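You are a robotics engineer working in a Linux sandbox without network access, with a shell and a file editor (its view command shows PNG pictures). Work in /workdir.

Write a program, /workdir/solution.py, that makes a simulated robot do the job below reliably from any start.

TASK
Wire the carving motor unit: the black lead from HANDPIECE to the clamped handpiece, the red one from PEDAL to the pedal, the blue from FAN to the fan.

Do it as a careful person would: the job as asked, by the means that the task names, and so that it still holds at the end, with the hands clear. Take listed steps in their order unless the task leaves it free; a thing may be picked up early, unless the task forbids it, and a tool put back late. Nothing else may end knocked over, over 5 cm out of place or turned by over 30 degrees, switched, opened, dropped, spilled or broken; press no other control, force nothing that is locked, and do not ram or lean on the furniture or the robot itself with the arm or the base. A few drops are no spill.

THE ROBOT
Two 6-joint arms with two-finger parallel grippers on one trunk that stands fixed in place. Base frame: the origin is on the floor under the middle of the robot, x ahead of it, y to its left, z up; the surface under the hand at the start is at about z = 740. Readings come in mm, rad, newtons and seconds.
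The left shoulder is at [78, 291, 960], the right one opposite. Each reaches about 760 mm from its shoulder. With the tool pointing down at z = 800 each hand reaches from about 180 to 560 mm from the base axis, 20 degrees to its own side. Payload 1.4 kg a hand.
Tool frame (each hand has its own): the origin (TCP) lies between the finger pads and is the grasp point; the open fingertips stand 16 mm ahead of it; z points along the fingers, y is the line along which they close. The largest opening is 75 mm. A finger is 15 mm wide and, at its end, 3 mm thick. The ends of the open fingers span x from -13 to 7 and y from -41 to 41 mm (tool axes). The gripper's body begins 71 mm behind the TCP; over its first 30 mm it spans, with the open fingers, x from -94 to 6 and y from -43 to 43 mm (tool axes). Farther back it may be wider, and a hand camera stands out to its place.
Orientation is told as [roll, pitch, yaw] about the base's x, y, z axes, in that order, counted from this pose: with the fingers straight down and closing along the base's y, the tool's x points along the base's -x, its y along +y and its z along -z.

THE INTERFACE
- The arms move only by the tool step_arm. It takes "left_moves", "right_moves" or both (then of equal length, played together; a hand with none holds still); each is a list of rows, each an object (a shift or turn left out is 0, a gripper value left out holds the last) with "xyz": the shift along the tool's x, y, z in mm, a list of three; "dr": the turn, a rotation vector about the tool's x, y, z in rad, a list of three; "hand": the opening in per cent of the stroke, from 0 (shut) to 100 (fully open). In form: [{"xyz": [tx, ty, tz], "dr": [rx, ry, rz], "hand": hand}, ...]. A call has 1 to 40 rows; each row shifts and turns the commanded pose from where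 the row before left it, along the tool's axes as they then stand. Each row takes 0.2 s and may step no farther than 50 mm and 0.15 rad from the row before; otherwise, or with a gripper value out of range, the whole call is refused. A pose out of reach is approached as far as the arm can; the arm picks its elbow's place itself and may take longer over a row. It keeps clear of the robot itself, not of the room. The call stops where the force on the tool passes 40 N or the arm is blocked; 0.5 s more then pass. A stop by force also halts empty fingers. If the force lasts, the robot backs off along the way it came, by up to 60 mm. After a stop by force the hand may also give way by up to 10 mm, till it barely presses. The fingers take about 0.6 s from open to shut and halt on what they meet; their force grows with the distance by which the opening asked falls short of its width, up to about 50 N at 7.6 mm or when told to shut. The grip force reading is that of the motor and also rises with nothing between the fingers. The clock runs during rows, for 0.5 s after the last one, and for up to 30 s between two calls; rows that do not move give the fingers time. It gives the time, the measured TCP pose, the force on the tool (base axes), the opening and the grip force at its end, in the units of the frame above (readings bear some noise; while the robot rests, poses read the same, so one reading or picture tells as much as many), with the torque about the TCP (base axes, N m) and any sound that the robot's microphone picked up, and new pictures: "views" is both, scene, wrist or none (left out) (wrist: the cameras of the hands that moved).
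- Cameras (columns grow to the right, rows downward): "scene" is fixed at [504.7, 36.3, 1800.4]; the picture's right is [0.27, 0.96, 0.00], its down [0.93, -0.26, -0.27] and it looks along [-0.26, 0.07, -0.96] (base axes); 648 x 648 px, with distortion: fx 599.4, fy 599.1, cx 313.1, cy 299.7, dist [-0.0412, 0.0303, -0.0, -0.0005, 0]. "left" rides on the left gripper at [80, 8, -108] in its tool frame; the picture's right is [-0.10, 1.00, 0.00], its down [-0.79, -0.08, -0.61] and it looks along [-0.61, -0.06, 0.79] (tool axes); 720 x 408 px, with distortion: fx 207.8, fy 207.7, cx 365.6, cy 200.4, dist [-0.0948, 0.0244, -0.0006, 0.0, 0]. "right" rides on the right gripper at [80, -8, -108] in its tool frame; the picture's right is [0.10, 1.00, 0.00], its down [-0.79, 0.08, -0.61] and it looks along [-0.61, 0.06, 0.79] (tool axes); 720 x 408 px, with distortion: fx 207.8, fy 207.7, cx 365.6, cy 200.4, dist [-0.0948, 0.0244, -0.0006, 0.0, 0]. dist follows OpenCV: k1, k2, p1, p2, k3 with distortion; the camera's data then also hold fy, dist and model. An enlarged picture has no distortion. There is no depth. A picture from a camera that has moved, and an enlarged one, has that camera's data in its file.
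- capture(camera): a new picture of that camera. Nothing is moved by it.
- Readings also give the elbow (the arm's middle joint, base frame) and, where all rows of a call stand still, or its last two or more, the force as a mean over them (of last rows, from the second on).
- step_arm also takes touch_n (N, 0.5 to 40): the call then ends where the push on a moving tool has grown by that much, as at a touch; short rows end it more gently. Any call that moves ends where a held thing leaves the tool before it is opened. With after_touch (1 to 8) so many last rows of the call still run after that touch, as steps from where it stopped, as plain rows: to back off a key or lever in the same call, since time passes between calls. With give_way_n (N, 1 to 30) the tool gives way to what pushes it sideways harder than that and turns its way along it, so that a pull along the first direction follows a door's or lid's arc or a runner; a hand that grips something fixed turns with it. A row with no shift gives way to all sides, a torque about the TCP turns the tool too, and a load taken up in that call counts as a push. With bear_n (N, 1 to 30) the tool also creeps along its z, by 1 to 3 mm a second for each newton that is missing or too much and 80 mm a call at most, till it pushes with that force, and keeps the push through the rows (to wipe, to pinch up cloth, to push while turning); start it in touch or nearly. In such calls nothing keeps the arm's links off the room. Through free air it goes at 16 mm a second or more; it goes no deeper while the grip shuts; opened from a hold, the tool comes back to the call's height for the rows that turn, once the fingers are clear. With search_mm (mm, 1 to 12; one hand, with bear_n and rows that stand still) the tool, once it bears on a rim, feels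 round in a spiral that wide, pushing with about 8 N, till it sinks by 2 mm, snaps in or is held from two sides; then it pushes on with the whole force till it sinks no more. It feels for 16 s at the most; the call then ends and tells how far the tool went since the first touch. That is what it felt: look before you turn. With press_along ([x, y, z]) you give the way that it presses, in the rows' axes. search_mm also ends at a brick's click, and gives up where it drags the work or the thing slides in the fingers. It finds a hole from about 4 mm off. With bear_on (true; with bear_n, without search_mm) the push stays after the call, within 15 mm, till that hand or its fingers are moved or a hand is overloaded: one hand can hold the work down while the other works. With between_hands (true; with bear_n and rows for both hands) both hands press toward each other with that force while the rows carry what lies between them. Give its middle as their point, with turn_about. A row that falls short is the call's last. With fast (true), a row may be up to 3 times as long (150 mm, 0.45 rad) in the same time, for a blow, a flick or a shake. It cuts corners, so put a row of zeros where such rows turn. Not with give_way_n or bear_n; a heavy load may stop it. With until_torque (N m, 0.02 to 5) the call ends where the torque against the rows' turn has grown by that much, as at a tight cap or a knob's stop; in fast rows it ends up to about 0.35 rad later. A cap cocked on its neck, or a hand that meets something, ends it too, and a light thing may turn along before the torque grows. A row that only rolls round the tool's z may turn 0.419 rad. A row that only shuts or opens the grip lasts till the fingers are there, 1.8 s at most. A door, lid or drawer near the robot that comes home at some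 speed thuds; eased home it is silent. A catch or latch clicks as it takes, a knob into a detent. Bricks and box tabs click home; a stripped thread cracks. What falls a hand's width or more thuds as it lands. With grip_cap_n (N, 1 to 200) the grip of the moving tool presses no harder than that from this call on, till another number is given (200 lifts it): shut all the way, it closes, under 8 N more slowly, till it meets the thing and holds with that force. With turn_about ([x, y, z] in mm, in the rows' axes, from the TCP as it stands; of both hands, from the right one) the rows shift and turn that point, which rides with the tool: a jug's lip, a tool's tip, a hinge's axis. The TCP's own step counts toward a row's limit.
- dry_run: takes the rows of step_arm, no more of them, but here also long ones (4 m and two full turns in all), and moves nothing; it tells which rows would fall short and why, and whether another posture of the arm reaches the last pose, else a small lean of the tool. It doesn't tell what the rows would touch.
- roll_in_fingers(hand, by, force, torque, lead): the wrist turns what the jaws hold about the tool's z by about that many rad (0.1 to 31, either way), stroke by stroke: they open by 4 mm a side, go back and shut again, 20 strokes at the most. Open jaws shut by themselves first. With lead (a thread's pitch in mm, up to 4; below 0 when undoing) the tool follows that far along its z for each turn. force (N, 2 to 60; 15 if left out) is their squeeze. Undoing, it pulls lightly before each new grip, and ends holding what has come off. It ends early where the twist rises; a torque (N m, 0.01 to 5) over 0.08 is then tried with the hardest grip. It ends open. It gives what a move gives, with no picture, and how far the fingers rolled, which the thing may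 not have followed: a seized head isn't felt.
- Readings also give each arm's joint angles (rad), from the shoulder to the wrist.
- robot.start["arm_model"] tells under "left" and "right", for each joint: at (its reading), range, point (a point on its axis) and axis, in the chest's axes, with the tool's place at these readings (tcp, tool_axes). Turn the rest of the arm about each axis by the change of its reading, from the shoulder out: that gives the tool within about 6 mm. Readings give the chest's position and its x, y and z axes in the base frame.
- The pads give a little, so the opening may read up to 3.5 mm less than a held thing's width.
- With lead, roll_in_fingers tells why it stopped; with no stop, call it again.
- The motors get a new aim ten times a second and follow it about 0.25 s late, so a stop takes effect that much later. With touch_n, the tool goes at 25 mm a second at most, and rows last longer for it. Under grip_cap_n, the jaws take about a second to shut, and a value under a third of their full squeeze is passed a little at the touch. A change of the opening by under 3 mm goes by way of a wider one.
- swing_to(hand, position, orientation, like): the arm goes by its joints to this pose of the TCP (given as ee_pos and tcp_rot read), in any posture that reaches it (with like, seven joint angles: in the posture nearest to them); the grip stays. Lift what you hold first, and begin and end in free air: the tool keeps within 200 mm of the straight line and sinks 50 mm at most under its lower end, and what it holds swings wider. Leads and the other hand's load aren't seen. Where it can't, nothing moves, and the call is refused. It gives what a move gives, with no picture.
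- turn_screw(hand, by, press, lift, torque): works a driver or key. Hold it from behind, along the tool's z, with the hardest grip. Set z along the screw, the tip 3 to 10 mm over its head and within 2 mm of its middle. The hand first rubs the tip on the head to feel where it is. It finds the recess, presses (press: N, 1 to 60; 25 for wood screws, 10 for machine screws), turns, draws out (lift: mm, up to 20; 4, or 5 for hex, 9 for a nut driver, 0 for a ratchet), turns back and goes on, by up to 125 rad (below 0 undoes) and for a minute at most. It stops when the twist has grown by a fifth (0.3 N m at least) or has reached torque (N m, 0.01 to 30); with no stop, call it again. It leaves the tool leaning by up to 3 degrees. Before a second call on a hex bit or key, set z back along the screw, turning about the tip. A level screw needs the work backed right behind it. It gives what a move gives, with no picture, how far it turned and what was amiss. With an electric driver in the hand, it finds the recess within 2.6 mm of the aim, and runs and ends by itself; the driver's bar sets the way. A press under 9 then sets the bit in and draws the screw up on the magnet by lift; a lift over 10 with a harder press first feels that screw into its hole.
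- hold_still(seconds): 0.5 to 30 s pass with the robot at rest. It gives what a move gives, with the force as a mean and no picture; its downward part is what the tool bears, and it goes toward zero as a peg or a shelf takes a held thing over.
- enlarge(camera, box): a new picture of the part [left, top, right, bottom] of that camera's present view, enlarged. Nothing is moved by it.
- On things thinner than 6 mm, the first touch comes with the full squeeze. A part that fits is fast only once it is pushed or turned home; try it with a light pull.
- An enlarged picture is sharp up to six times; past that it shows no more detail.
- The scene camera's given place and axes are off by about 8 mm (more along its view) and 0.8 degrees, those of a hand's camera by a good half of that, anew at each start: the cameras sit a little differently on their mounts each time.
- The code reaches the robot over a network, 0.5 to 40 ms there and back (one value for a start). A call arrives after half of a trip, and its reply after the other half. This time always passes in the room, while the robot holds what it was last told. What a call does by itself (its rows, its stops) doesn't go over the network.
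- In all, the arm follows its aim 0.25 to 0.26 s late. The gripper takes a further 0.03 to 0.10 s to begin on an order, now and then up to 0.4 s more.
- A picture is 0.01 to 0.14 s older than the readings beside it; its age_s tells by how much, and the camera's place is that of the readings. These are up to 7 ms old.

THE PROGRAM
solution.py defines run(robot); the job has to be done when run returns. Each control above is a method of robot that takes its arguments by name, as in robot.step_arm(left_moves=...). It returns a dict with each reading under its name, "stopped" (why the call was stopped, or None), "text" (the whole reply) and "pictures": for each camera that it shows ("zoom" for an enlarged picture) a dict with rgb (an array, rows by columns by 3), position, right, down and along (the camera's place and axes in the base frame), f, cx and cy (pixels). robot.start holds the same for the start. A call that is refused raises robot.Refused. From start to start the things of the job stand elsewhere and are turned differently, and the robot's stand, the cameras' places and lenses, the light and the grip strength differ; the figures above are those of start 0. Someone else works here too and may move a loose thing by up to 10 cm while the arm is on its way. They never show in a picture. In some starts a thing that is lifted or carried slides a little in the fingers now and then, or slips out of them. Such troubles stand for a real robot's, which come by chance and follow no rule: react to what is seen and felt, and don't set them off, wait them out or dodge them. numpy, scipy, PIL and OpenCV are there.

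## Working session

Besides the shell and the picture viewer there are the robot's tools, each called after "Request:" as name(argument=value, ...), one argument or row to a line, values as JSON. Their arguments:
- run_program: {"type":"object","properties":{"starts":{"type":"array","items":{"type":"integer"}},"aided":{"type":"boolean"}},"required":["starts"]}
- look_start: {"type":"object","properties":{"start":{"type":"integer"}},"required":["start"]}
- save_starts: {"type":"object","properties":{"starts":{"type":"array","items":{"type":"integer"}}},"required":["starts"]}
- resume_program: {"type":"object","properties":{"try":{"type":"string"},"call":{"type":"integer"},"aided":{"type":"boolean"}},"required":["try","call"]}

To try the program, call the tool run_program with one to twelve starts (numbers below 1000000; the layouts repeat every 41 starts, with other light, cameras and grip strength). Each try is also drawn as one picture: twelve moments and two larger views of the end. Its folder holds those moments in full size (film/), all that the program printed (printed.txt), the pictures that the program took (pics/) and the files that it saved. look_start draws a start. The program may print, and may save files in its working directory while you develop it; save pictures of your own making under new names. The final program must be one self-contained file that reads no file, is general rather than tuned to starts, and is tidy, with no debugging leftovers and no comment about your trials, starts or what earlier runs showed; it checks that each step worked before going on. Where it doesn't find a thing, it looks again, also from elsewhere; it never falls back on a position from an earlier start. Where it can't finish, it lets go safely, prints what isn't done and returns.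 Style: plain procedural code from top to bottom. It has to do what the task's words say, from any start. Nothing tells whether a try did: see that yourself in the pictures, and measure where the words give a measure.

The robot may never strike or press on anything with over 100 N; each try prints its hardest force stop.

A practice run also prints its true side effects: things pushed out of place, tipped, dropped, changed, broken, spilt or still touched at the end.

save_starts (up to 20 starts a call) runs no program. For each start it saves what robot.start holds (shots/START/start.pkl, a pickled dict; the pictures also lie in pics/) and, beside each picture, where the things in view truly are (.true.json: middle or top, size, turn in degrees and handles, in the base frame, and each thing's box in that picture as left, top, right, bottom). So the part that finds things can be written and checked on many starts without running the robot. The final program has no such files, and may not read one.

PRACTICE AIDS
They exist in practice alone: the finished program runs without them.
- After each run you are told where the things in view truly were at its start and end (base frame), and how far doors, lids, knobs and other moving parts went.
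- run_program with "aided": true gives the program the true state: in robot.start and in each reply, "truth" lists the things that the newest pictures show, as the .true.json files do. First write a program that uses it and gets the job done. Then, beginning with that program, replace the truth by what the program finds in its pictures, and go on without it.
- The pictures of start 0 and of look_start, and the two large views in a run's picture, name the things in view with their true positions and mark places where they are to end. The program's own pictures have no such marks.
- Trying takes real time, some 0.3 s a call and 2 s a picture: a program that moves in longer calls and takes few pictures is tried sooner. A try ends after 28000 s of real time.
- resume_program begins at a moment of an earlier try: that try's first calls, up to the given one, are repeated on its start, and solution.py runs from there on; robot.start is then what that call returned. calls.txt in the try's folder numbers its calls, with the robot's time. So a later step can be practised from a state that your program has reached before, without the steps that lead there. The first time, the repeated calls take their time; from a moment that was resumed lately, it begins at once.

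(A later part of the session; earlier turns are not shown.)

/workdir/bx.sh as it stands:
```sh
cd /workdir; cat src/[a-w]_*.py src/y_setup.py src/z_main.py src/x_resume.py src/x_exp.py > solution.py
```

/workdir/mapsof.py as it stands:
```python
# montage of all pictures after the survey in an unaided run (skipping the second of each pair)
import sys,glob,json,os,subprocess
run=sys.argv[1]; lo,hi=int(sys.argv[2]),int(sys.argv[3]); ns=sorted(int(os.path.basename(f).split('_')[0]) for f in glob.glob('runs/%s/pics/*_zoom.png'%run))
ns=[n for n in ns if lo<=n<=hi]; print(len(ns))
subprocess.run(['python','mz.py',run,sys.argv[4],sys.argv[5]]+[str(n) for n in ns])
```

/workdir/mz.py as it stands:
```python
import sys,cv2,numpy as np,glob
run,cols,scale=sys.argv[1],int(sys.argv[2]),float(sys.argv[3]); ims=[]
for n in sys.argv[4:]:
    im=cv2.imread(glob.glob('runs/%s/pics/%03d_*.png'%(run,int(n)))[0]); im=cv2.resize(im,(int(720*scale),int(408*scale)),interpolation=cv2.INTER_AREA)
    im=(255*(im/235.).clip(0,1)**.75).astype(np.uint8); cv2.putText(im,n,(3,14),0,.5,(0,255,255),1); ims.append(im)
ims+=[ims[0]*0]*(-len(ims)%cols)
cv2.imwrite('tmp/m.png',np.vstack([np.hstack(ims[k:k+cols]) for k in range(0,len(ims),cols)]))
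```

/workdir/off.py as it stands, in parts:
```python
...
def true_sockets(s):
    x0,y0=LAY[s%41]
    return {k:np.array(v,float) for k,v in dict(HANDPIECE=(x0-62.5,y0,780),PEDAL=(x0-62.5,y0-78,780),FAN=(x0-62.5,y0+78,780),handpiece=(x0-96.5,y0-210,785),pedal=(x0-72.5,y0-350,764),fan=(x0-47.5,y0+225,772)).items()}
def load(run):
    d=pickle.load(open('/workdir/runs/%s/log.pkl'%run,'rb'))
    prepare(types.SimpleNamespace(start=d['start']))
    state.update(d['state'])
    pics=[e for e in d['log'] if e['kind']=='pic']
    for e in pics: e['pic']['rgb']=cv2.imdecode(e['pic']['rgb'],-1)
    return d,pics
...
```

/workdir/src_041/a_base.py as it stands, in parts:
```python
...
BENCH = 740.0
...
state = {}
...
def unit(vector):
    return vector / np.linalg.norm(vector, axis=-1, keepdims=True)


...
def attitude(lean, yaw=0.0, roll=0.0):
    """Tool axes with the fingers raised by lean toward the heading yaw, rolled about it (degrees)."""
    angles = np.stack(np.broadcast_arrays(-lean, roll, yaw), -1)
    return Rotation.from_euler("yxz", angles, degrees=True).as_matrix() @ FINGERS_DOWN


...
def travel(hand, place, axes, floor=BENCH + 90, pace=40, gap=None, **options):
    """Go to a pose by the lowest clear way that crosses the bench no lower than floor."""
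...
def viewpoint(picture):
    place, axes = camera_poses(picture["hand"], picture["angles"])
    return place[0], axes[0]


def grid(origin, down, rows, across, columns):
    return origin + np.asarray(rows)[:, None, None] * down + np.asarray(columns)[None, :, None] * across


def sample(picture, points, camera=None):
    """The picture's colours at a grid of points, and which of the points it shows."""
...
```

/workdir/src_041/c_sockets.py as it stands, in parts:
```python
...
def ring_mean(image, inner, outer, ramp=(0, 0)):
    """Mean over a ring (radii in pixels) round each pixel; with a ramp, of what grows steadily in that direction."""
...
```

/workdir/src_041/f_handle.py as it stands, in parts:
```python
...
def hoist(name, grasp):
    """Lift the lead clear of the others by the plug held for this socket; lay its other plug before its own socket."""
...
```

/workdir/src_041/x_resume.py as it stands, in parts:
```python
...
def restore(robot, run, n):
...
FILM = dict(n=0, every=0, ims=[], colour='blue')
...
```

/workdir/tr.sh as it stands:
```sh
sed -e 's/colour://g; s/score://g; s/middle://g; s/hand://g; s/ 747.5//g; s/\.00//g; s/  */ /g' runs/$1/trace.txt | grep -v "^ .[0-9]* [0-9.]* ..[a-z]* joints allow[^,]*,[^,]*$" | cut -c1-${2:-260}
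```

```bash
cd /workdir && mkdir -p pol && cat > mkpol.py <<'E'
exec(open('off.py').read())
import os
cv2.setNumThreads(1)
RAD=np.arange(0.25,14,0.5); ANG=np.radians(np.arange(0,360,15)); SP=RAD[:,None,None]*np.c_[0*ANG,np.cos(ANG),np.sin(ANG)]
def cands(picture,middle,hw,hh,cell,th=0.1):
    points=grid(middle,Z,np.arange(-hh-4,hh+4,cell),Y,np.arange(-hw-4,hw+4,cell))
    light=np.log(sample(picture,points)[0][...,:2].mean(2)+5)
    rim=ring_mean(light,3.2/cell,4/cell)-ring_mean(light,2/cell,3/cell)
    e=int(4/cell)
    pk=(rim>th)&(rim==ndimage.maximum_filter(rim,int(10/cell)))
    P=points[e:-e,e:-e][pk[e:-e,e:-e]]; out=[]
    cam=viewpoint(picture)
    for p in P:
        c,sh=sample(picture,p+SP,cam)
        if sh[:24].all(): out.append((p,c.astype(np.uint8)))
    return out
k,n=int(sys.argv[1]),int(sys.argv[2])
for f in sorted(glob.glob('svc/*.pkl'))[k::n]:
    if os.path.exists('pol/'+f[4:]): continue
    d=pickle.load(open(f,'rb')); state.clear(); state.update(d['state'])
    s=int(f.split('start')[1][:-4]); T=true_sockets(s); R=[]
    for i,p in enumerate(d['pics']):
        p['rgb']=cv2.imdecode(p['rgb'],-1); eye=viewpoint(p)[0]
        wc,ws=sample(p,grid(np.r_[eye[:2],BENCH],X,np.arange(140,220,4),Y,np.arange(-150,150,4))); wood=np.median(wc[ws],axis=0)
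        for x in np.arange(eye[0]+140,eye[0]+480,28):
            for pl,c in cands(p,np.array([x,eye[1],BENCH+35]),300,26,0.7):
                r=unit(pl-eye); dist={k:np.linalg.norm(np.cross(r,v-eye)) for k,v in T.items()}; nm=min(dist,key=dist.get)
                R.append(dict(run=f[4:-4],by='survey',i=i,name=nm,dist=dist[nm],place=pl,c=c,wood=wood,med=np.median(p['rgb'].reshape(-1,3),0),plugged=False))
    for e in d['others']:
        p=e['pic']; p['rgb']=cv2.imdecode(p['rgb'],-1); state['errors']=e['errors']
        if not e['sockets']: continue
        names=list(T) if e['by']=='map_bench' else [min(e['sockets'],key=lambda k:np.linalg.norm(e['sockets'][k]-e['points'].mean(0)))]
        for nm in names:
            a=(8,8,.5) if e['by']=='map_bench' else (14,14,.3)
            for pl,c in cands(p,e['sockets'][nm],*a):
                R.append(dict(run=f[4:-4],by=e['by'],i=e['n'],name=nm,dist=np.linalg.norm(pl-e['sockets'][nm]),place=pl,c=c,plugged=nm in e['plugged']))
    pickle.dump(R,open('pol/'+f[4:],'wb'))
E
time (OMP_NUM_THREADS=1 python mkpol.py 0 2 & OMP_NUM_THREADS=1 python mkpol.py 1 2; wait); du -sh pol
```

```text
Still running in the background as job /tmp/bash_jobs.1000/a1e122e53039 (pid 12088).
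```

```bash
cd /workdir && cat trn.sh t50.py; sh trn.sh 042_start77 90 130 | cut -c1-330; python mapsof.py 042_start77 47 2000 4 0.5
```

```text
# trn.sh run from to [width]
sh tr.sh $1 ${4:-200} | awk -v a=$2 -v b=$3 '{ if (match($1,/^#[0-9]+/)) n=substr($1,2)+0; if (n>=a && n<=b) print }' | grep -v map_bench
exec(open('off.py').read())
d,pics=load(sys.argv[1]); ims=[]
for e in pics:
    if str(e['n']) in sys.argv[2:]: ims.append(cv2.resize(e['pic']['rgb'],(432,245),interpolation=cv2.INTER_AREA))
save(ims,3)
 #92 183.8 ['heard: snap']
#96 t=190 press_home(right) -> None
 path -2.2,-1,1 1.1,-1,1 2.8,-1,2 4.0,-2,-0 3.8,-1,-1 6.4,-2,0 9.3,-3,1 12.8,-3,1 18.0,-3,3* 14.1,-1,0 12.3,1,-0 18.9,-3,2 13.6,-1,-0
#97 t=191 set_gap(right) -> 27.90
 pose ([ 340.2 -200.9 796.6], att[-19. -0. 0.]) tip z 39.2
#102 t=198 next_socket() -> HANDPIECE
#102 t=198 plan_shift(HANDPIECE) -> ({right,lean:30,ahead:5,roll:0,flip:0,lift:4}, {black,0.63,[245.2 4.3],yaw:103.50})
#105 t=206 look_near(right) -> {black,0.75,[342.5 -33.1],yaw:-12}
 true [353.0, -45.0, 756.0] 54 err [-10.5 11.9 -8.5]
#107 t=210 look_near(right) -> {black,0.70,[353. -48.1],yaw:70.50}
 true [353.0, -45.0, 756.0] 54 err [-0. -3.1 -8.5]
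#109 t=214 look_near(right) -> {black,0.75,[344. -35.6],yaw:-13.50}
 true [353.0, -45.0, 756.0] 54 err [-9. 9.4 -8.5]
#109 t=214 pick() -> None
 grasp ['right', 30, 5.0, 0, 0, 4.0]
#113 t=221 next_socket() -> HANDPIECE
#113 t=221 plan_shift(HANDPIECE) -> ({right,lean:15,ahead:3.50,roll:-12,flip:0,lift:2.50}, {black,0.63,[244.2 4.3],yaw:103.50})
#116 t=229 look_near(right) -> {black,0.68,[341.5 -38.1],yaw:16.50}
 true [353.0, -45.0, 756.0] 54 err [-11.5 6.9 -8.5]
#116 t=229 pick() -> None
 grasp ['right', 15, 3.5, -12, 0, 2.5]
#120 t=236 next_socket() -> HANDPIECE
#120 t=236 plan_shift(HANDPIECE) -> ({right,lean:30,ahead:5,roll:0,flip:0,lift:4}, {black,0.63,[246.5 5.9],yaw:102})
#123 t=245 look_near(right) -> {black,0.74,[342. -32.6],yaw:-13.50}
 true [353.0, -45.0, 756.0] 54 err [-11. 12.4 -8.5]
#125 t=249 look_near(right) -> {black,0.73,[353. -48.1],yaw:72}
 true [353.0, -45.0, 756.0] 54 err [-0. -3.1 -8.5]
#127 t=253 look_near(right) -> {black,0.76,[344.5 -34.6],yaw:-13.50}
 true [353.0, -45.0, 756.0] 54 err [-8.5 10.4 -8.5]
#127 t=253 pick() -> None
 grasp ['right', 30, 5.0, 0, 0, 4.0]
21
```

View /workdir/tmp/m.png

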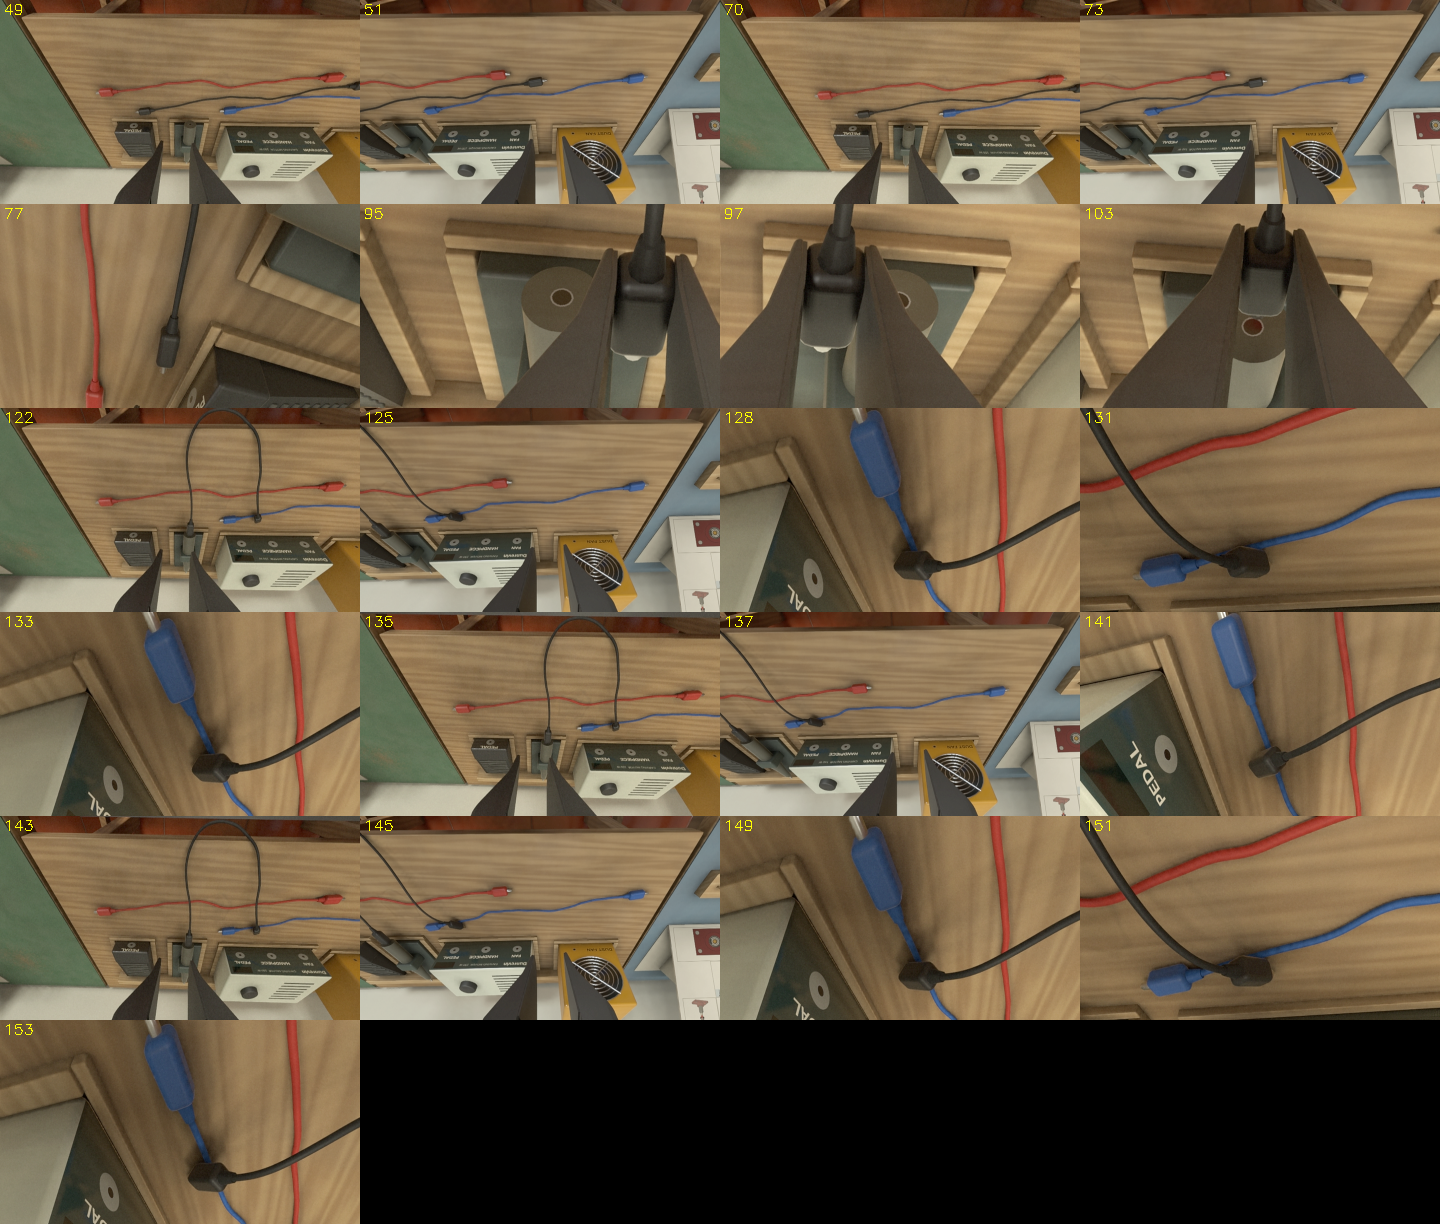

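```bash
cd /workdir && python mapsof.py 042_start32 70 2000 6 0.4; cp tmp/m.png tmp/m1.png; python mapsof.py 042_start73 70 2000 6 0.4; sh trn.sh 042_start32 90 280 | cut -c1-200 | grep -v "path\|pose\|press_home\|line_up\|set_gap"; echo;  sh trn.sh 042_start73 60 380 | cut -c1-200 | grep -v "path\|pose\|press_home\|line_up\|set_gap"
```

```text
29
32
 #90 178.2 ['heard: snap']
#100 t=192 next_socket() -> HANDPIECE
#100 t=192 plan_shift(HANDPIECE) -> ({left,lean:45,ahead:-2.50,roll:24,flip:0,lift:1}, {black,0.71,[371.8 -80.9],yaw:-88.50})
#103 t=200 look_near(left) -> {black,0.56,[451.7 4.6],yaw:130.50}
 true [436.0, 12.0, 747.0] 90 err [15.7 -7.4 0.5]
#103 t=200 pick() -> None
 grasp ['left', 45, -2.5, 24, 0, 1.0]
#107 t=207 next_socket() -> HANDPIECE
#107 t=207 plan_shift(HANDPIECE) -> ({left,lean:30,ahead:5,roll:24,flip:0,lift:1}, {black,0.69,[371.8 -81.9],yaw:-88.50})
#110 t=216 look_near(left) -> {black,0.74,[449.7 9.6],yaw:-58.50}
 true [436.0, 12.0, 747.0] 90 err [13.7 -2.4 0.5]
#112 t=221 straddle() -> [449.7 9.6]
#114 t=224 pick() -> ([ 8.4 -0. 17.9], [-0.9 0. 0.5])
 grasp ['left', 30, 5.0, 24, 0, 1.0]
#119 t=233 look_near(left) -> {black,0.80,[370.8 -81.4],yaw:-90}
 true [360.0, -76.0, 747.0] 90 err [10.8 -5.4 0.5]
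#123 t=240 next_socket() -> HANDPIECE
#123 t=240 plan_shift(HANDPIECE) -> ({left,lean:15,ahead:3.50,roll:0,flip:0,lift:4}, {black,0.75,[ 325.2 -101.5 ],yaw:-103.50})
#126 t=249 look_near(left) -> {black,0.84,[369.7 -78.4],yaw:-88.50}
 true [360.0, -76.0, 747.0] 90 err [ 9.7 -2.4 0.5]
#128 t=254 straddle() -> [369.7 -78.4]
#130 t=257 pick() -> ([ 2.4 0. 13. ], [-1. 0. 0.3])
 grasp ['left', 15, 3.5, 0, 0, 4.0]
#135 t=265 look_near(left) -> {black,0.84,[328.7 -97. ],yaw:-102}
 true [319.0, -94.0, 747.0] 90 err [ 9.7 -3. 0.5]
#137 t=268 look_near(left) -> {black,0.64,[ 326.2 -103.5 ],yaw:-82.50}
 true [319.0, -94.0, 747.0] 90 err [ 7.2 -9.5 0.5]
#139 t=270 look_near(left) -> {black,0.67,[329.2 -99.5],yaw:-99}
 true [319.0, -94.0, 747.0] 90 err [10.2 -5.5 0.5]
#141 t=273 look_near(left) -> {black,0.65,[ 328.2 -100.5 ],yaw:-88.50}
 true [319.0, -94.0, 747.0] 90 err [ 9.2 -6.5 0.5]
#145 t=280 straddle() -> [328.6 -99.2 748. ]
#147 t=283 pick() -> ([-1.7 -0. 17.8], [-0.7 0. 0.7])
 grasp ['left', 44, 15, 0, 0, 0]
#151 t=289 sight_socket(left, HANDPIECE) -> [474.5 61.1 780.2]
 true tip [-5.5 1. 5. ] 105 model [-6.3 2.1 1. ]
 true tip [-6.5 2. 6. ] 105 model [-6.8 2.9 2.7]
 true tip [-7.5 -2. 4. ] 105 model [-7.1 -1.4 1.6]
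 true tip [-6.5 0. 10. ] 105 model [-7.4 1.1 5.9]
 true tip [-7.5 1. 1. ] 105 model [-7.4 1.2 -2.4]
 true tip [-4.5 7. 2. ] 105 model [-4.4 8.7 -1.7]
#268 t=444 look_near(left) -> {black,0.85,[426. 105.6],yaw:22.50}
 true [412.0, 104.0, 748.0] 89 err [14. 1.6 -0.5]

#60 t=96 next_socket() -> handpiece
#63 t=103 look_near(right) -> {black,0.90,[ 364.3 -167.9 ],yaw:-81}
 true [353.0, -164.0, 747.0] 90 err [11.3 -3.9 0.5]
#68 t=110 straddle() -> [ 364.3 -167.7 747.2]
#70 t=113 pick() -> ([-10.1 0. 15.9], [-1. 0. 0.3])
 grasp ['right', 18, 15, 0, 0, 0]
#70 t=113 landing_spot(HANDPIECE) -> [405.4 16.1]
 #74 155.2 ['heard: thud']
#75 t=160 hoist(handpiece) -> None
#79 t=164 sight_socket(right, handpiece) -> [ 439.4 -152.4 784.3]
 true tip [-5.5 1. -1. ] 92 model [-6.2 -0. 0.8]
 #90 178.9 ['heard: snap']
#100 t=193 next_socket() -> HANDPIECE
#100 t=193 plan_shift(HANDPIECE) -> ({left,lean:15,ahead:3.50,roll:24,flip:0,lift:1}, {black,0.66,[307.8 23.1],yaw:-102})
#103 t=202 look_near(left) -> {black,0.65,[451.9 11.9],yaw:-79.50}
 true [441.0, 17.0, 748.0] 90 err [10.9 -5.1 -0.5]
#105 t=206 straddle() -> [451.9 11.9]
#107 t=209 pick() -> ([ 2.9 -0. 20.3], [-1. -0. 0.3])
 grasp ['left', 15, 3.5, 24, 0, 1.0]
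#112 t=219 look_near(left) -> {black,0.86,[320.8 30.1],yaw:-24}
 true [312.0, 34.0, 748.0] 90 err [ 8.8 -3.9 -0.5]
#116 t=227 next_socket() -> HANDPIECE
#116 t=227 plan_shift(HANDPIECE) -> ({left,lean:15,ahead:-5.50,roll:0,flip:0,lift:4}, {black,0.69,[378.2 -80.9],yaw:-39})
#119 t=234 look_near(left) -> {black,0.85,[322.4 31.4],yaw:-24}
 true [312.0, 34.0, 748.0] 90 err [10.4 -2.6 -0.5]
#121 t=239 straddle() -> [322.4 31.4]
#123 t=242 pick() -> ([10. 0. 11.4], [-1. 0. 0.3])
 grasp ['left', 15, -5.5, 0, 0, 4.0]
#128 t=252 look_near(left) -> {black,0.94,[378.7 -70.9],yaw:-48}
 true [365.0, -69.0, 748.0] 88 err [13.7 -1.9 -0.5]
#130 t=255 look_near(left) -> {black,0.91,[379.7 -77.9],yaw:-49.50}
 true [365.0, -69.0, 748.0] 88 err [14.7 -8.9 -0.5]
#135 t=264 straddle() -> [377.2 -74.5 749.6]
#137 t=267 pick() -> ([-1.7 -0. 17.2], [-0.7 -0. 0.7])
 grasp ['left', 44, 15, 0, 0, 0]
#141 t=273 sight_socket(left, HANDPIECE) -> [475. 59.8 781. ]
 true tip [-5.5 0. -1. ] 91 model [-7.4 0.9 1.6]
 #153 288.6 ['heard: snap']
#163 t=303 next_socket() -> PEDAL
#163 t=303 plan_shift(PEDAL) -> ({left,lean:15,ahead:3.50,roll:0,flip:0,lift:4}, {red,0.75,[354.9 14.8],yaw:18})
#166 t=311 look_near(left) -> {red,0.77,[328.2 22.8],yaw:34.50}
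 true [315.0, 23.0, 750.0] 90 err [13.2 -0.2 -2.5]
#168 t=316 straddle() -> [328.2 22.8]
#170 t=324 pick() -> ([-1. 0. 14.8], [-1. -0. 0.3])
 grasp ['left', 15, 3.5, 0, 0, 4.0]
#175 t=331 look_near(left) -> {red,0.84,[354.9 16.8],yaw:27}
 true [337.0, 14.0, 754.0] 93 err [17.9 2.8 -6.5]
#178 t=339 look_near(right) -> {red,0.77,[363.4 21.8],yaw:25.50}
 true [337.0, 14.0, 754.0] 93 err [26.4 7.8 -6.5]
#186 t=352 straddle() -> [362.7 21.3 747.6]
#188 t=356 pick() -> ([ 1. -0. 17.6], [-0.7 -0. 0.7])
 grasp ['right', 44, 15, 0, 0, 0]
#188 t=356 landing_spot(pedal) -> [ 394.4 -250.7 ]
#195 t=392 hoist(PEDAL) -> None
#199 t=396 sight_socket(right, PEDAL) -> [477.4 -19.2 781.1]
 true tip [-25.5 -1. 3. ] 88 model [-11.9 -1.4 2.4]
 true tip [-19.5 -3. 2. ] 90 model [-6.1 -3.6 2. ]
 true tip [-19.5 2. 1. ] 89 model [-6.7 1.9 1.6]
 true tip [-18.5 1. 5. ] 89 model [-5.3 -0.4 6.1]
 true tip [-18.5 -1. -4. ] 90 model [-4.6 -1.6 -2.7]
 true tip [-18.5 -6. -2. ] 90 model [-4.9 -7.3 -1.2]
#350 t=595 look_near(right) -> {red,0.74,[389.4 -68.7],yaw:-69}
 true [368.0, -62.0, 751.0] 87 err [21.4 -6.7 -3.5]
```

View /workdir/tmp/m1.png

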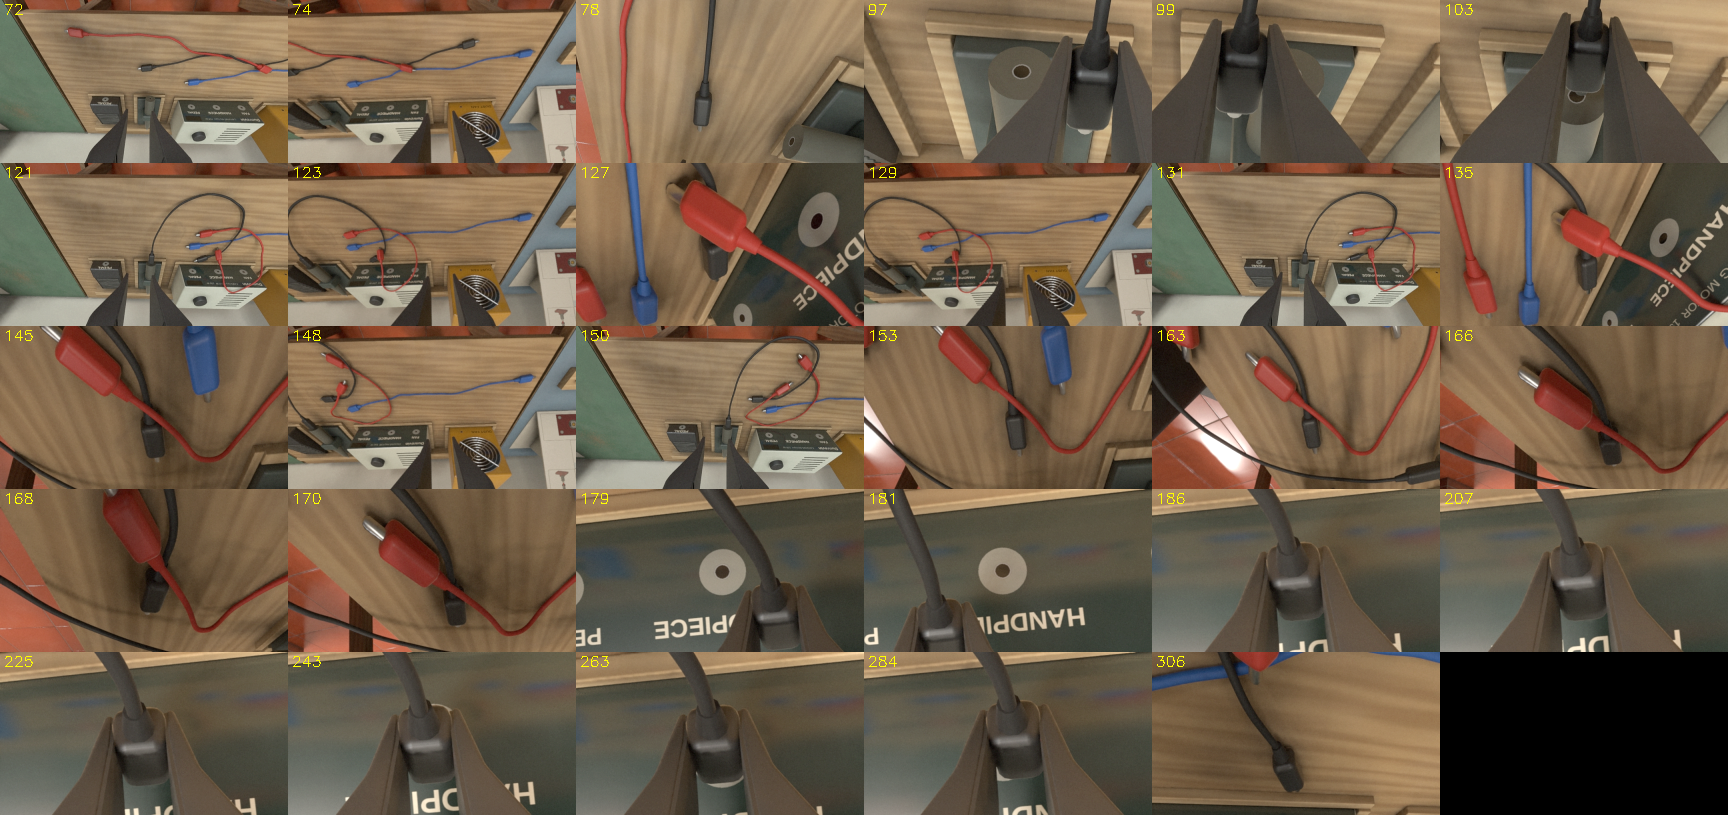

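View /workdir/tmp/m.png

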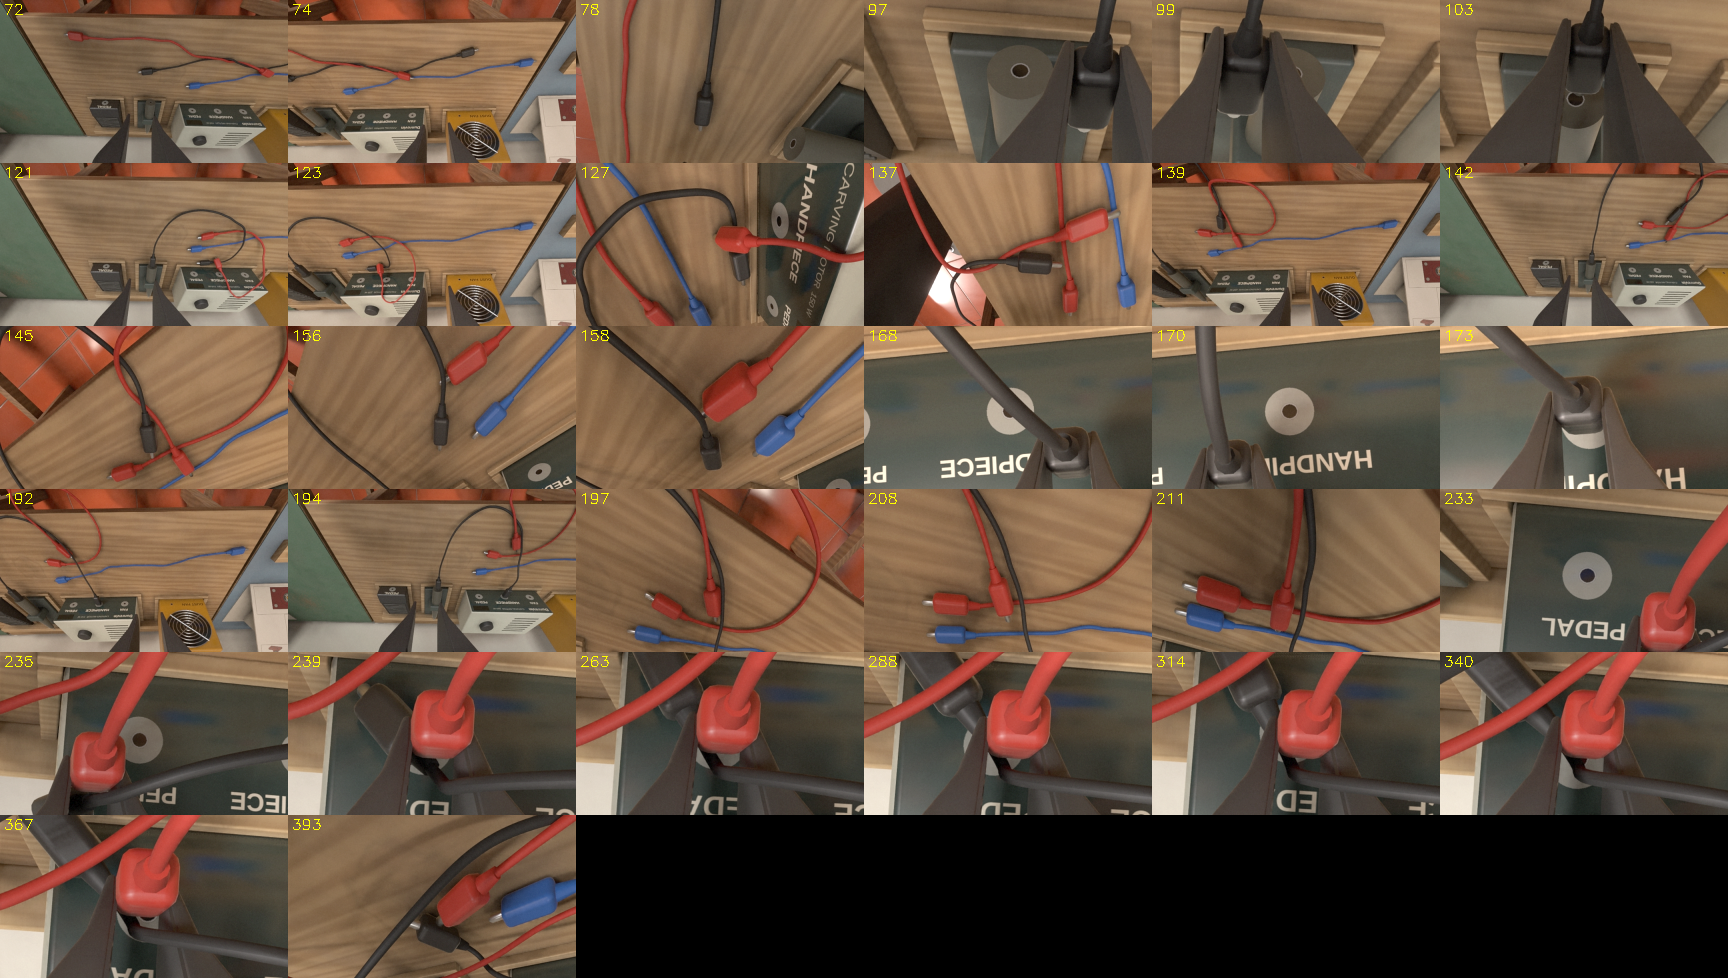

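```bash
cd /workdir && cat src/x_exp.py; cat > src/x_exp.py <<'E'
def run(robot):
    restore(robot, '042_start73', 70); FILM['colour'] = 'red'
    global frame
    travel('left', np.array([330., 520, BENCH + 330]), attitude(50, -80))
    def frame(tag=''):
        r = robot.capture(camera='left'); im = np.ascontiguousarray(r['pictures']['left']['rgb'][::-1, ::-1][100:, 160:560])
        cv2.putText(im, '%d %s' % (len(FILM['ims']), tag), (3, 14), 0, .5, (255, 255, 0), 1)
        print(len(FILM['ims']), tag, [(t['name'][:3], *map(int, t['centre'])) for t in r.get('truth', []) if t['name'] in ('red plug', 'black plug')], state['sounds'][-12:])
        FILM['ims'].append(im); ims = FILM['ims'] + [im * 0] * (-len(FILM['ims']) % 5)
        cv2.imwrite('strip.png', np.vstack([np.hstack(ims[k:k + 5]) for k in range(0, len(ims), 5)])[..., ::-1])
    frame(); FILM['every'] = 5
    hoist('handpiece', dict(hand='right', lean=18))
E
sh bx.sh; ls pol | wc -l
```

```text
def run(robot):
    restore(robot, '025_start55', 157); FILM['colour'] = 'black'
    f0 = command
    def f(hand, *a, **k):
        r = f0(hand, *a, **k); q = state['reply']; print(q['left_ee_pos'], np.degrees(q['left_tcp_rot']).round(), q['left_contact_force'], q.get('heard', ''), q['stopped'] or ''); return r
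    globals()["command"] = f
    held = unplug('handpiece'); globals()["command"] = f0
    frame(); FILM['every'] = 16; print(landing_spot('HANDPIECE', -Y))
    hoist('handpiece', held[0]); FILM['every'] = 0
    print(plug_in('handpiece', *held)); frame()
66
```

Request:
resume_program(
  try="042_start73",
  call=70,
  aided=true,
)

```text
start 73: the program ran to its end; ended at 176 s after 47 calls; force stops 0; side effects: mm black lead b is still touched; picture: runs/043_start73/film.png
truly, at the start (base frame, mm): red lead middle [304.0, -91.0, 744.0]; red plug middle [349.0, 134.0, 752.0], turned 10.0 degrees; red plug middle [280.0, -319.0, 747.0], turned 145.0 degrees; blue lead middle [358.0, 199.0, 743.0]; blue plug middle [323.0, 427.0, 747.0], turned 97.0 degrees; blue plug middle [393.0, -28.0, 747.0], turned 115.0 degrees; black lead middle [331.0, 61.0, 743.0]; black plug middle [299.0, 284.0, 747.0], turned -173.0 degrees; black plug middle [353.0, -164.0, 747.0], turned -79.0 degrees; carving motor unit middle [521.0, 60.0, 800.0], turned -90.0 degrees; clamped handpiece middle [505.0, -150.0, 772.0], turned -90.0 degrees; dust fan middle [529.0, 320.0, 837.0], turned -90.0 degrees; speed pedal middle [517.0, -290.0, 765.0], turned -90.0 degrees
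truly, at the end (base frame, mm): red lead middle [418.0, 50.0, 766.0]; red plug middle [416.0, 66.0, 747.0], turned -34.0 degrees; red plug middle [349.0, 23.0, 747.0], turned -156.0 degrees; blue lead middle [358.0, 199.0, 743.0]; blue plug middle [323.0, 427.0, 747.0], turned 100.0 degrees; blue plug middle [393.0, -28.0, 747.0], turned 2.0 degrees; black lead middle [325.0, -117.0, 816.0]; black plug middle [431.0, 31.0, 751.0], turned -26.0 degrees; black plug middle [376.0, -169.0, 939.0], turned -175.0 degrees; clamped handpiece middle [505.0, -150.0, 772.0], turned -90.0 degrees; speed pedal middle [517.0, -290.0, 765.0], turned -90.0 degrees; gold ball burr middle [325.0, 545.0, 770.0], turned -90.0 degrees; collet spindle middle [325.0, 625.0, 789.0], turned -90.0 degrees; burr block middle [325.0, 585.0, 750.0], turned -90.0 degrees; carving motor unit middle [521.0, 60.0, 800.0], turned -90.0 degrees; ribbed lock ring middle [170.0, 550.0, 755.0], turned -90.0 degrees
pop
4 [ 374. -125. 1174.] [('red', 352, -57, 883), ('red', 285, -298, 757), ('bla', 321, 9, 758), ('bla', 380, -127, 1172)] dsnapsnappop
5 [ 378. -114. 1273.] [('red', 361, -75, 972), ('red', 312, -164, 764), ('bla', 361, -89, 820), ('bla', 383, -110, 1274)] dsnapsnappop
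6 [ 383. -104. 1361.] [('red', 384, -101, 1057), ('red', 353, -73, 800), ('bla', 368, -122, 907), ('bla', 387, -95, 1365)] dsnapsnappop
7 [ 383. -103. 1365.] [('red', 386, -101, 1060), ('red', 356, -75, 802), ('bla', 371, -121, 911), ('bla', 387, -94, 1369)] dsnapsnappop
8 [ 399.  -62. 1344.] [('red', 403, -49, 1039), ('red', 376, -24, 778), ('bla', 389, -65, 889), ('bla', 404, -54, 1347)] dsnapsnappop
9 [ 414.  -19. 1331.] [('red', 421, 3, 1026), ('red', 380, 36, 767), ('bla', 414, -7, 875), ('bla', 419, -10, 1334)] dsnapsnappop
10 [ 434.   24. 1316.] [('red', 431, 31, 1011), ('red', 383, 7, 764), ('bla', 420, 5, 862), ('bla', 438, 33, 1320)] dsnapsnappop
11 [ 438.   40. 1316.] [('red', 434, 41, 1010), ('red', 383, 7, 764), ('bla', 422, 12, 861), ('bla', 443, 50, 1319)] dsnapsnappop
12 [ 439.   39. 1272.] [('red', 429, 55, 965), ('red', 383, 7, 764), ('bla', 418, 33, 815), ('bla', 442, 50, 1274)] dsnapsnappop
13 [ 439.   37. 1233.] [('red', 433, 60, 926), ('red', 383, 7, 764), ('bla', 421, 40, 776), ('bla', 441, 49, 1234)] dsnapsnappop
14 [ 438.   35. 1198.] [('red', 428, 60, 759), ('red', 351, 23, 747), ('bla', 433, 36, 762), ('bla', 440, 45, 1200)] dsnapsnappop
15 [ 439.   33. 1157.] [('red', 428, 60, 759), ('red', 351, 23, 747), ('bla', 434, 37, 762), ('bla', 441, 43, 1159)] dsnapsnappop
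16 [ 438.   32. 1127.] [('red', 427, 57, 758), ('red', 351, 23, 747), ('bla', 436, 34, 760), ('bla', 439, 41, 1130)] dsnapsnappop
17 [ 438.   32. 1129.] [('red', 427, 57, 758), ('red', 351, 23, 747), ('bla', 436, 34, 760), ('bla', 439, 41, 1131)] dsnapsnappop
18 [ 423.  -22. 1086.] [('red', 427, 57, 758), ('red', 351, 23, 747), ('bla', 436, 34, 760), ('bla', 426, -14, 1084)] dsnapsnappop
19 [ 405.  -77. 1036.] [('red', 428, 59, 758), ('red', 351, 23, 747), ('bla', 436, 37, 761), ('bla', 410, -70, 1029)] dsnapsnappop
20 [ 388. -131.  987.] [('red', 428, 60, 758), ('red', 351, 23, 747), ('bla', 436, 37, 761), ('bla', 391, -125, 977)] dsnapsnappop
21 [ 374. -174.  953.] [('red', 416, 66, 747), ('red', 351, 23, 747), ('bla', 430, 32, 751), ('bla', 376, -168, 939)] dsnapsnappop
22 [ 373. -174.  952.] [('red', 416, 66, 747), ('red', 349, 23, 747), ('bla', 431, 31, 751), ('bla', 375, -169, 939)] dsnapsnappop
```

View /workdir/runs/043_start73/strip.png

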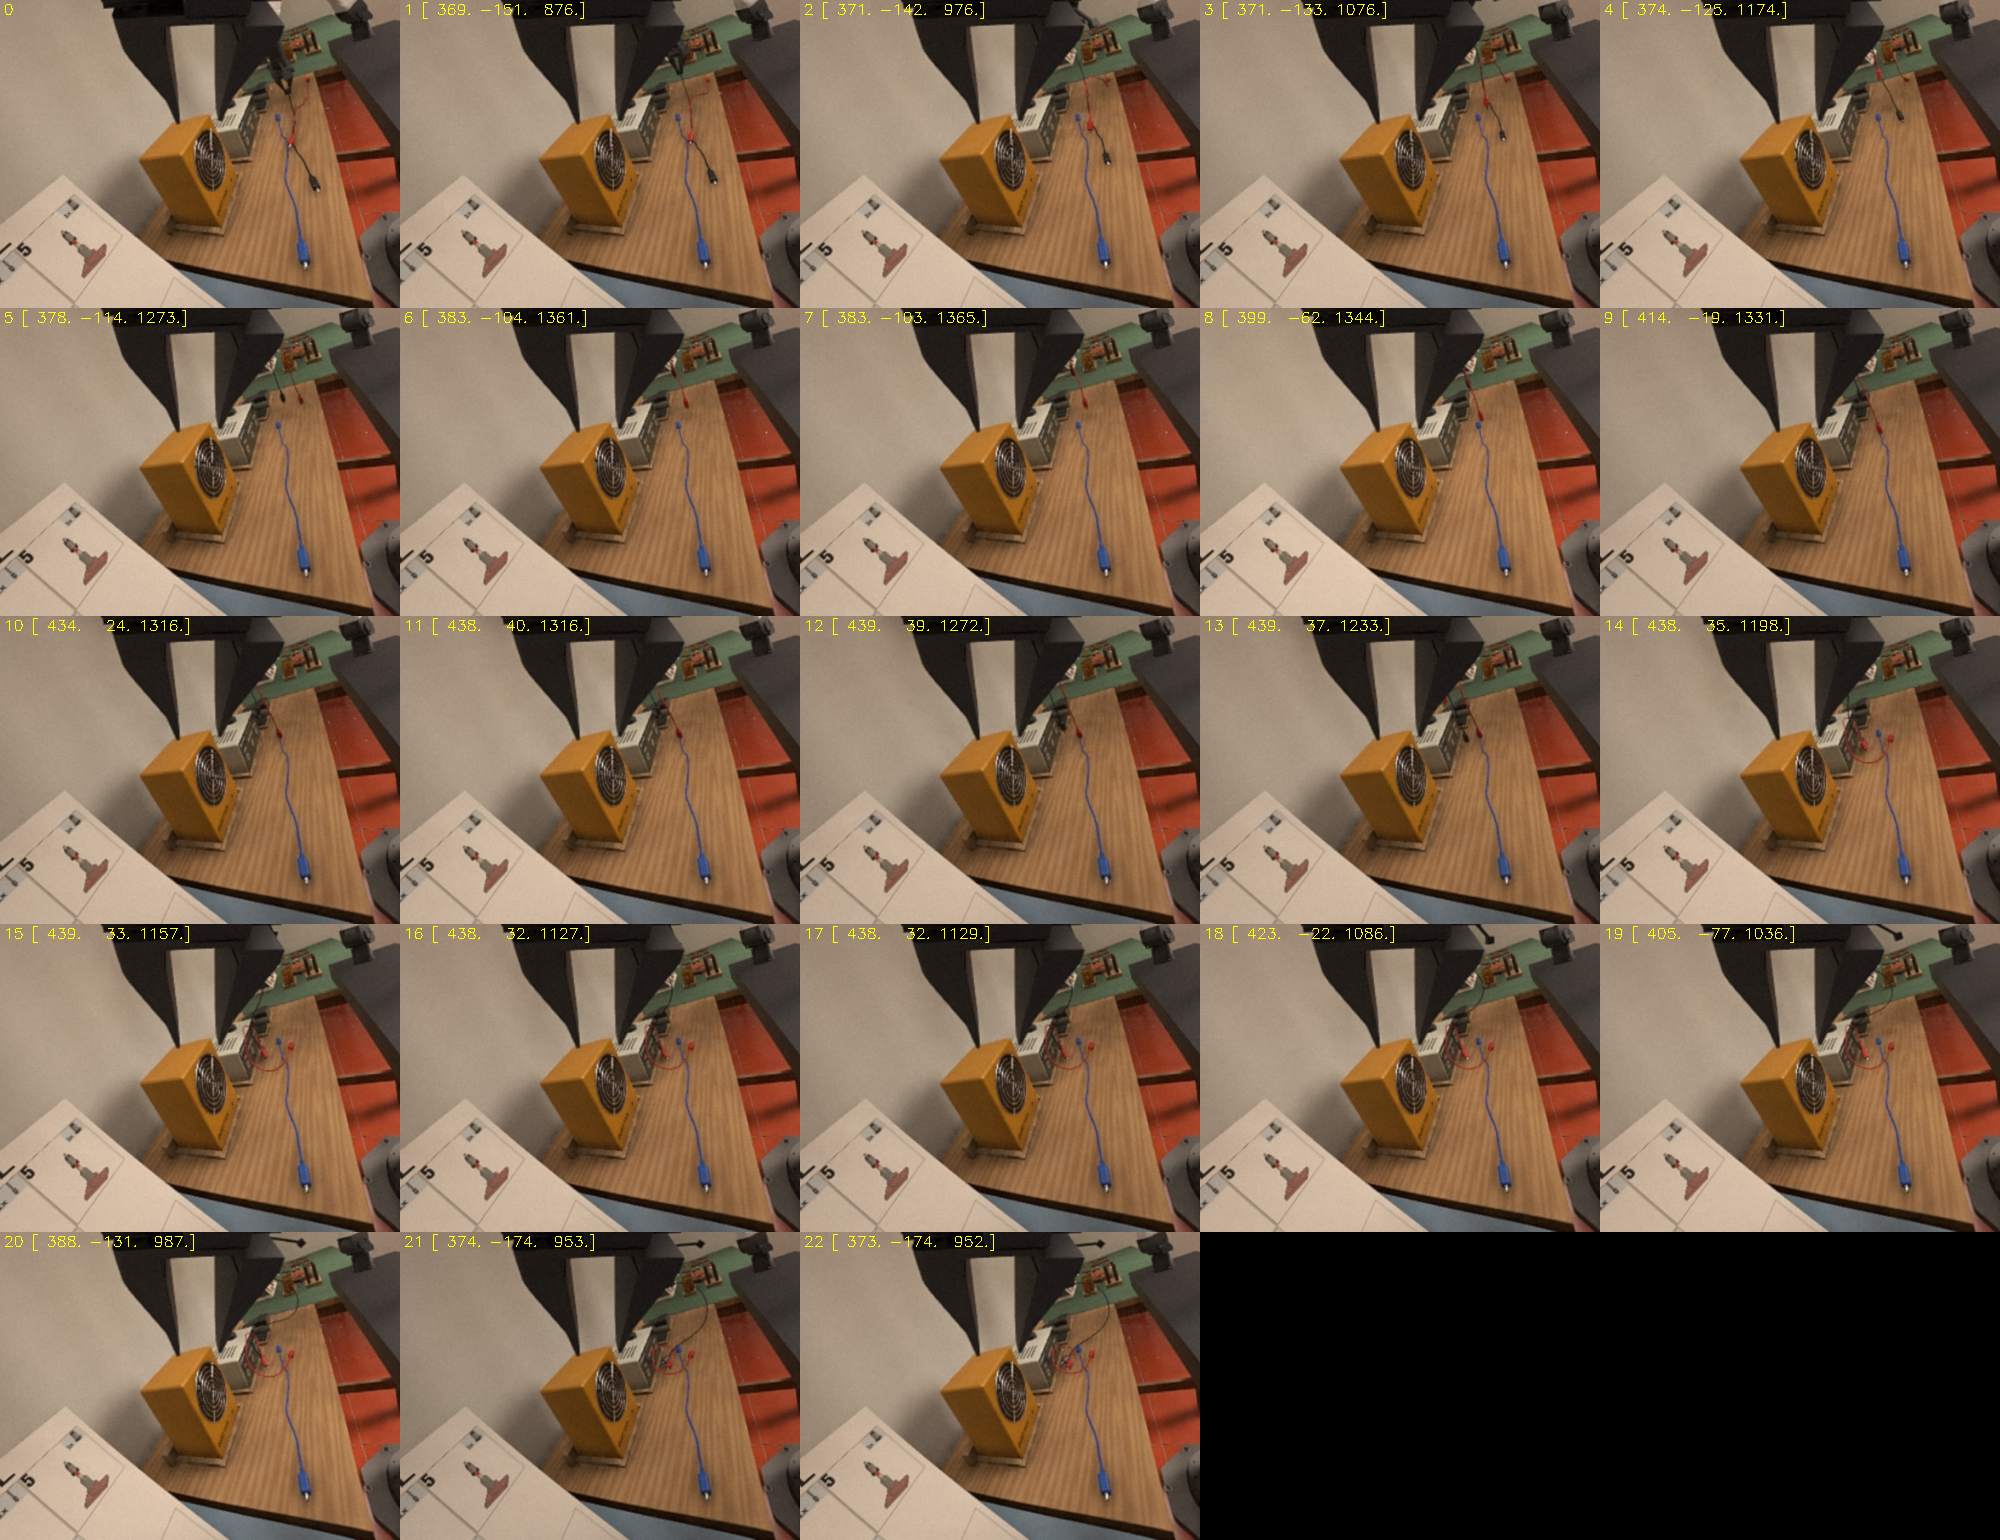

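```bash
cd /workdir && cat > t64.py <<'E'
import pickle,glob,sys,numpy as np,collections
L={"black": ("HANDPIECE", "handpiece"), "red": ("PEDAL", "pedal"), "blue": ("FAN", "fan")}
res=collections.defaultdict(list); tilts=[]
for f in sorted(glob.glob('runs/*/log.pkl')):
    r=f.split('/')[1]
    if int(r[:3])<30: continue
    d=pickle.load(open(f,'rb')); s=int(r.split('start')[1]); M=[e for e in d['log'] if e['kind']=='pic' and e['by']=='map_bench']
    if not M or not M[0]['truth']: continue
    def plugs(es,c):
        P=[]
        for e in es:
            for t in e['truth']:
                if t['name']==c+' plug' and all(np.linalg.norm(np.array(t['centre'])-p[0])>8 for p in P): P.append((np.array(t['centre']),t['tilt']))
        return P
    out=''
    for e in d['log']:
        if e['kind']=='call' and e['name']=='hold_still':
            b=[m for m in M if m['n']<e['n']][-2:]; a=[m for m in M if m['n']>e['n']][:2]
            if len(a)<2: continue
            cur=next(c for c in L if set(L[c])-set(b[-1]['plugged']))
            for c in list(L)[list(L).index(cur)+1:]:
                A,B=plugs(a,c),plugs(b,c)
                mv=max([min([np.linalg.norm(p[0]-q[0]) for q in A],default=999) for p in B],default=0)
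                if mv>45: out+=' %s>%s%d'%(cur[-1],c[-1],mv)
            tl=[p[1] for p in plugs(a,cur)]; tilts.append(max([abs(t-90) for t in tl],default=0))
            if tilts[-1]>10: out+=' %s/%d'%(cur[-1],tilts[-1])
    res[s%41].append(r[:3]+'.%d'%s+out)
for k in sorted(res): print(k,' | '.join(res[k]))
print(len(tilts),np.percentile(tilts,[50,75,90,95,99]))
E
python t64.py; ls pol | wc -l
```

```text
0 031.41 | 032.82 k/15 | 037.164
1 030.83 | 032.124 | 037.165
2 031.43 | 031.84 | 040.248
3 031.44 | 031.85
4 030.86 | 032.127 | 037.168 | 040.168
5 030.128 d>e99
6 030.129 d>e147 | 037.170 d>e134 | 040.252 d>e148
7 031.48 | 031.89
8 030.90 | 032.131 | 037.172 | 040.213
9 031.50 | 031.91 | 040.214
10 030.92 k/22 | 037.174 | 040.215
11 031.52 | 032.93
12 030.94 k/13 | 032.135 k>e100 k/15 k/27 d>e128 d/28 | 037.176 k>e61
13 031.54 | 032.95 d/14 | 035.136 k>d58 | 037.177 k>d51 d/14
14 030.96 k/19 | 035.137 d>e54 | 037.178 k/14 d>e57
15 030.97 d>e143 d/33 | 035.138 d>e140 d/22 | 040.220 k>e63 k/18 d>e170
16 030.98 d>e129 | 035.139 d>e97
17 030.140 k/12 | 037.181 k/11
18 031.59 | 032.100 | 040.223
19 030.142 | 037.183
20 036.143 | 040.225
21 036.144
22 036.145 | 040.227
23 036.146 d>e61
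24 036.147 d>e143 d/21
25 036.148
26 036.149 d>e183
27 036.150 | 040.232
28 034.28 d>e181 d/18 | 035.110 d>e101 | 036.110 d>e98 d/35 | 036.69 d>e114
29 036.152 | 040.234 | 042.70
30 034.30 | 035.112 | 035.71 | 037.194
31 036.154
32 042.32 k>d315 | 042.73 k>d314
36 042.77 k/36
40 042.122 d>e362 d/12 | 042.40 d>e371
259 [ 3.   4.   9.  14.1 30.1]
120
```

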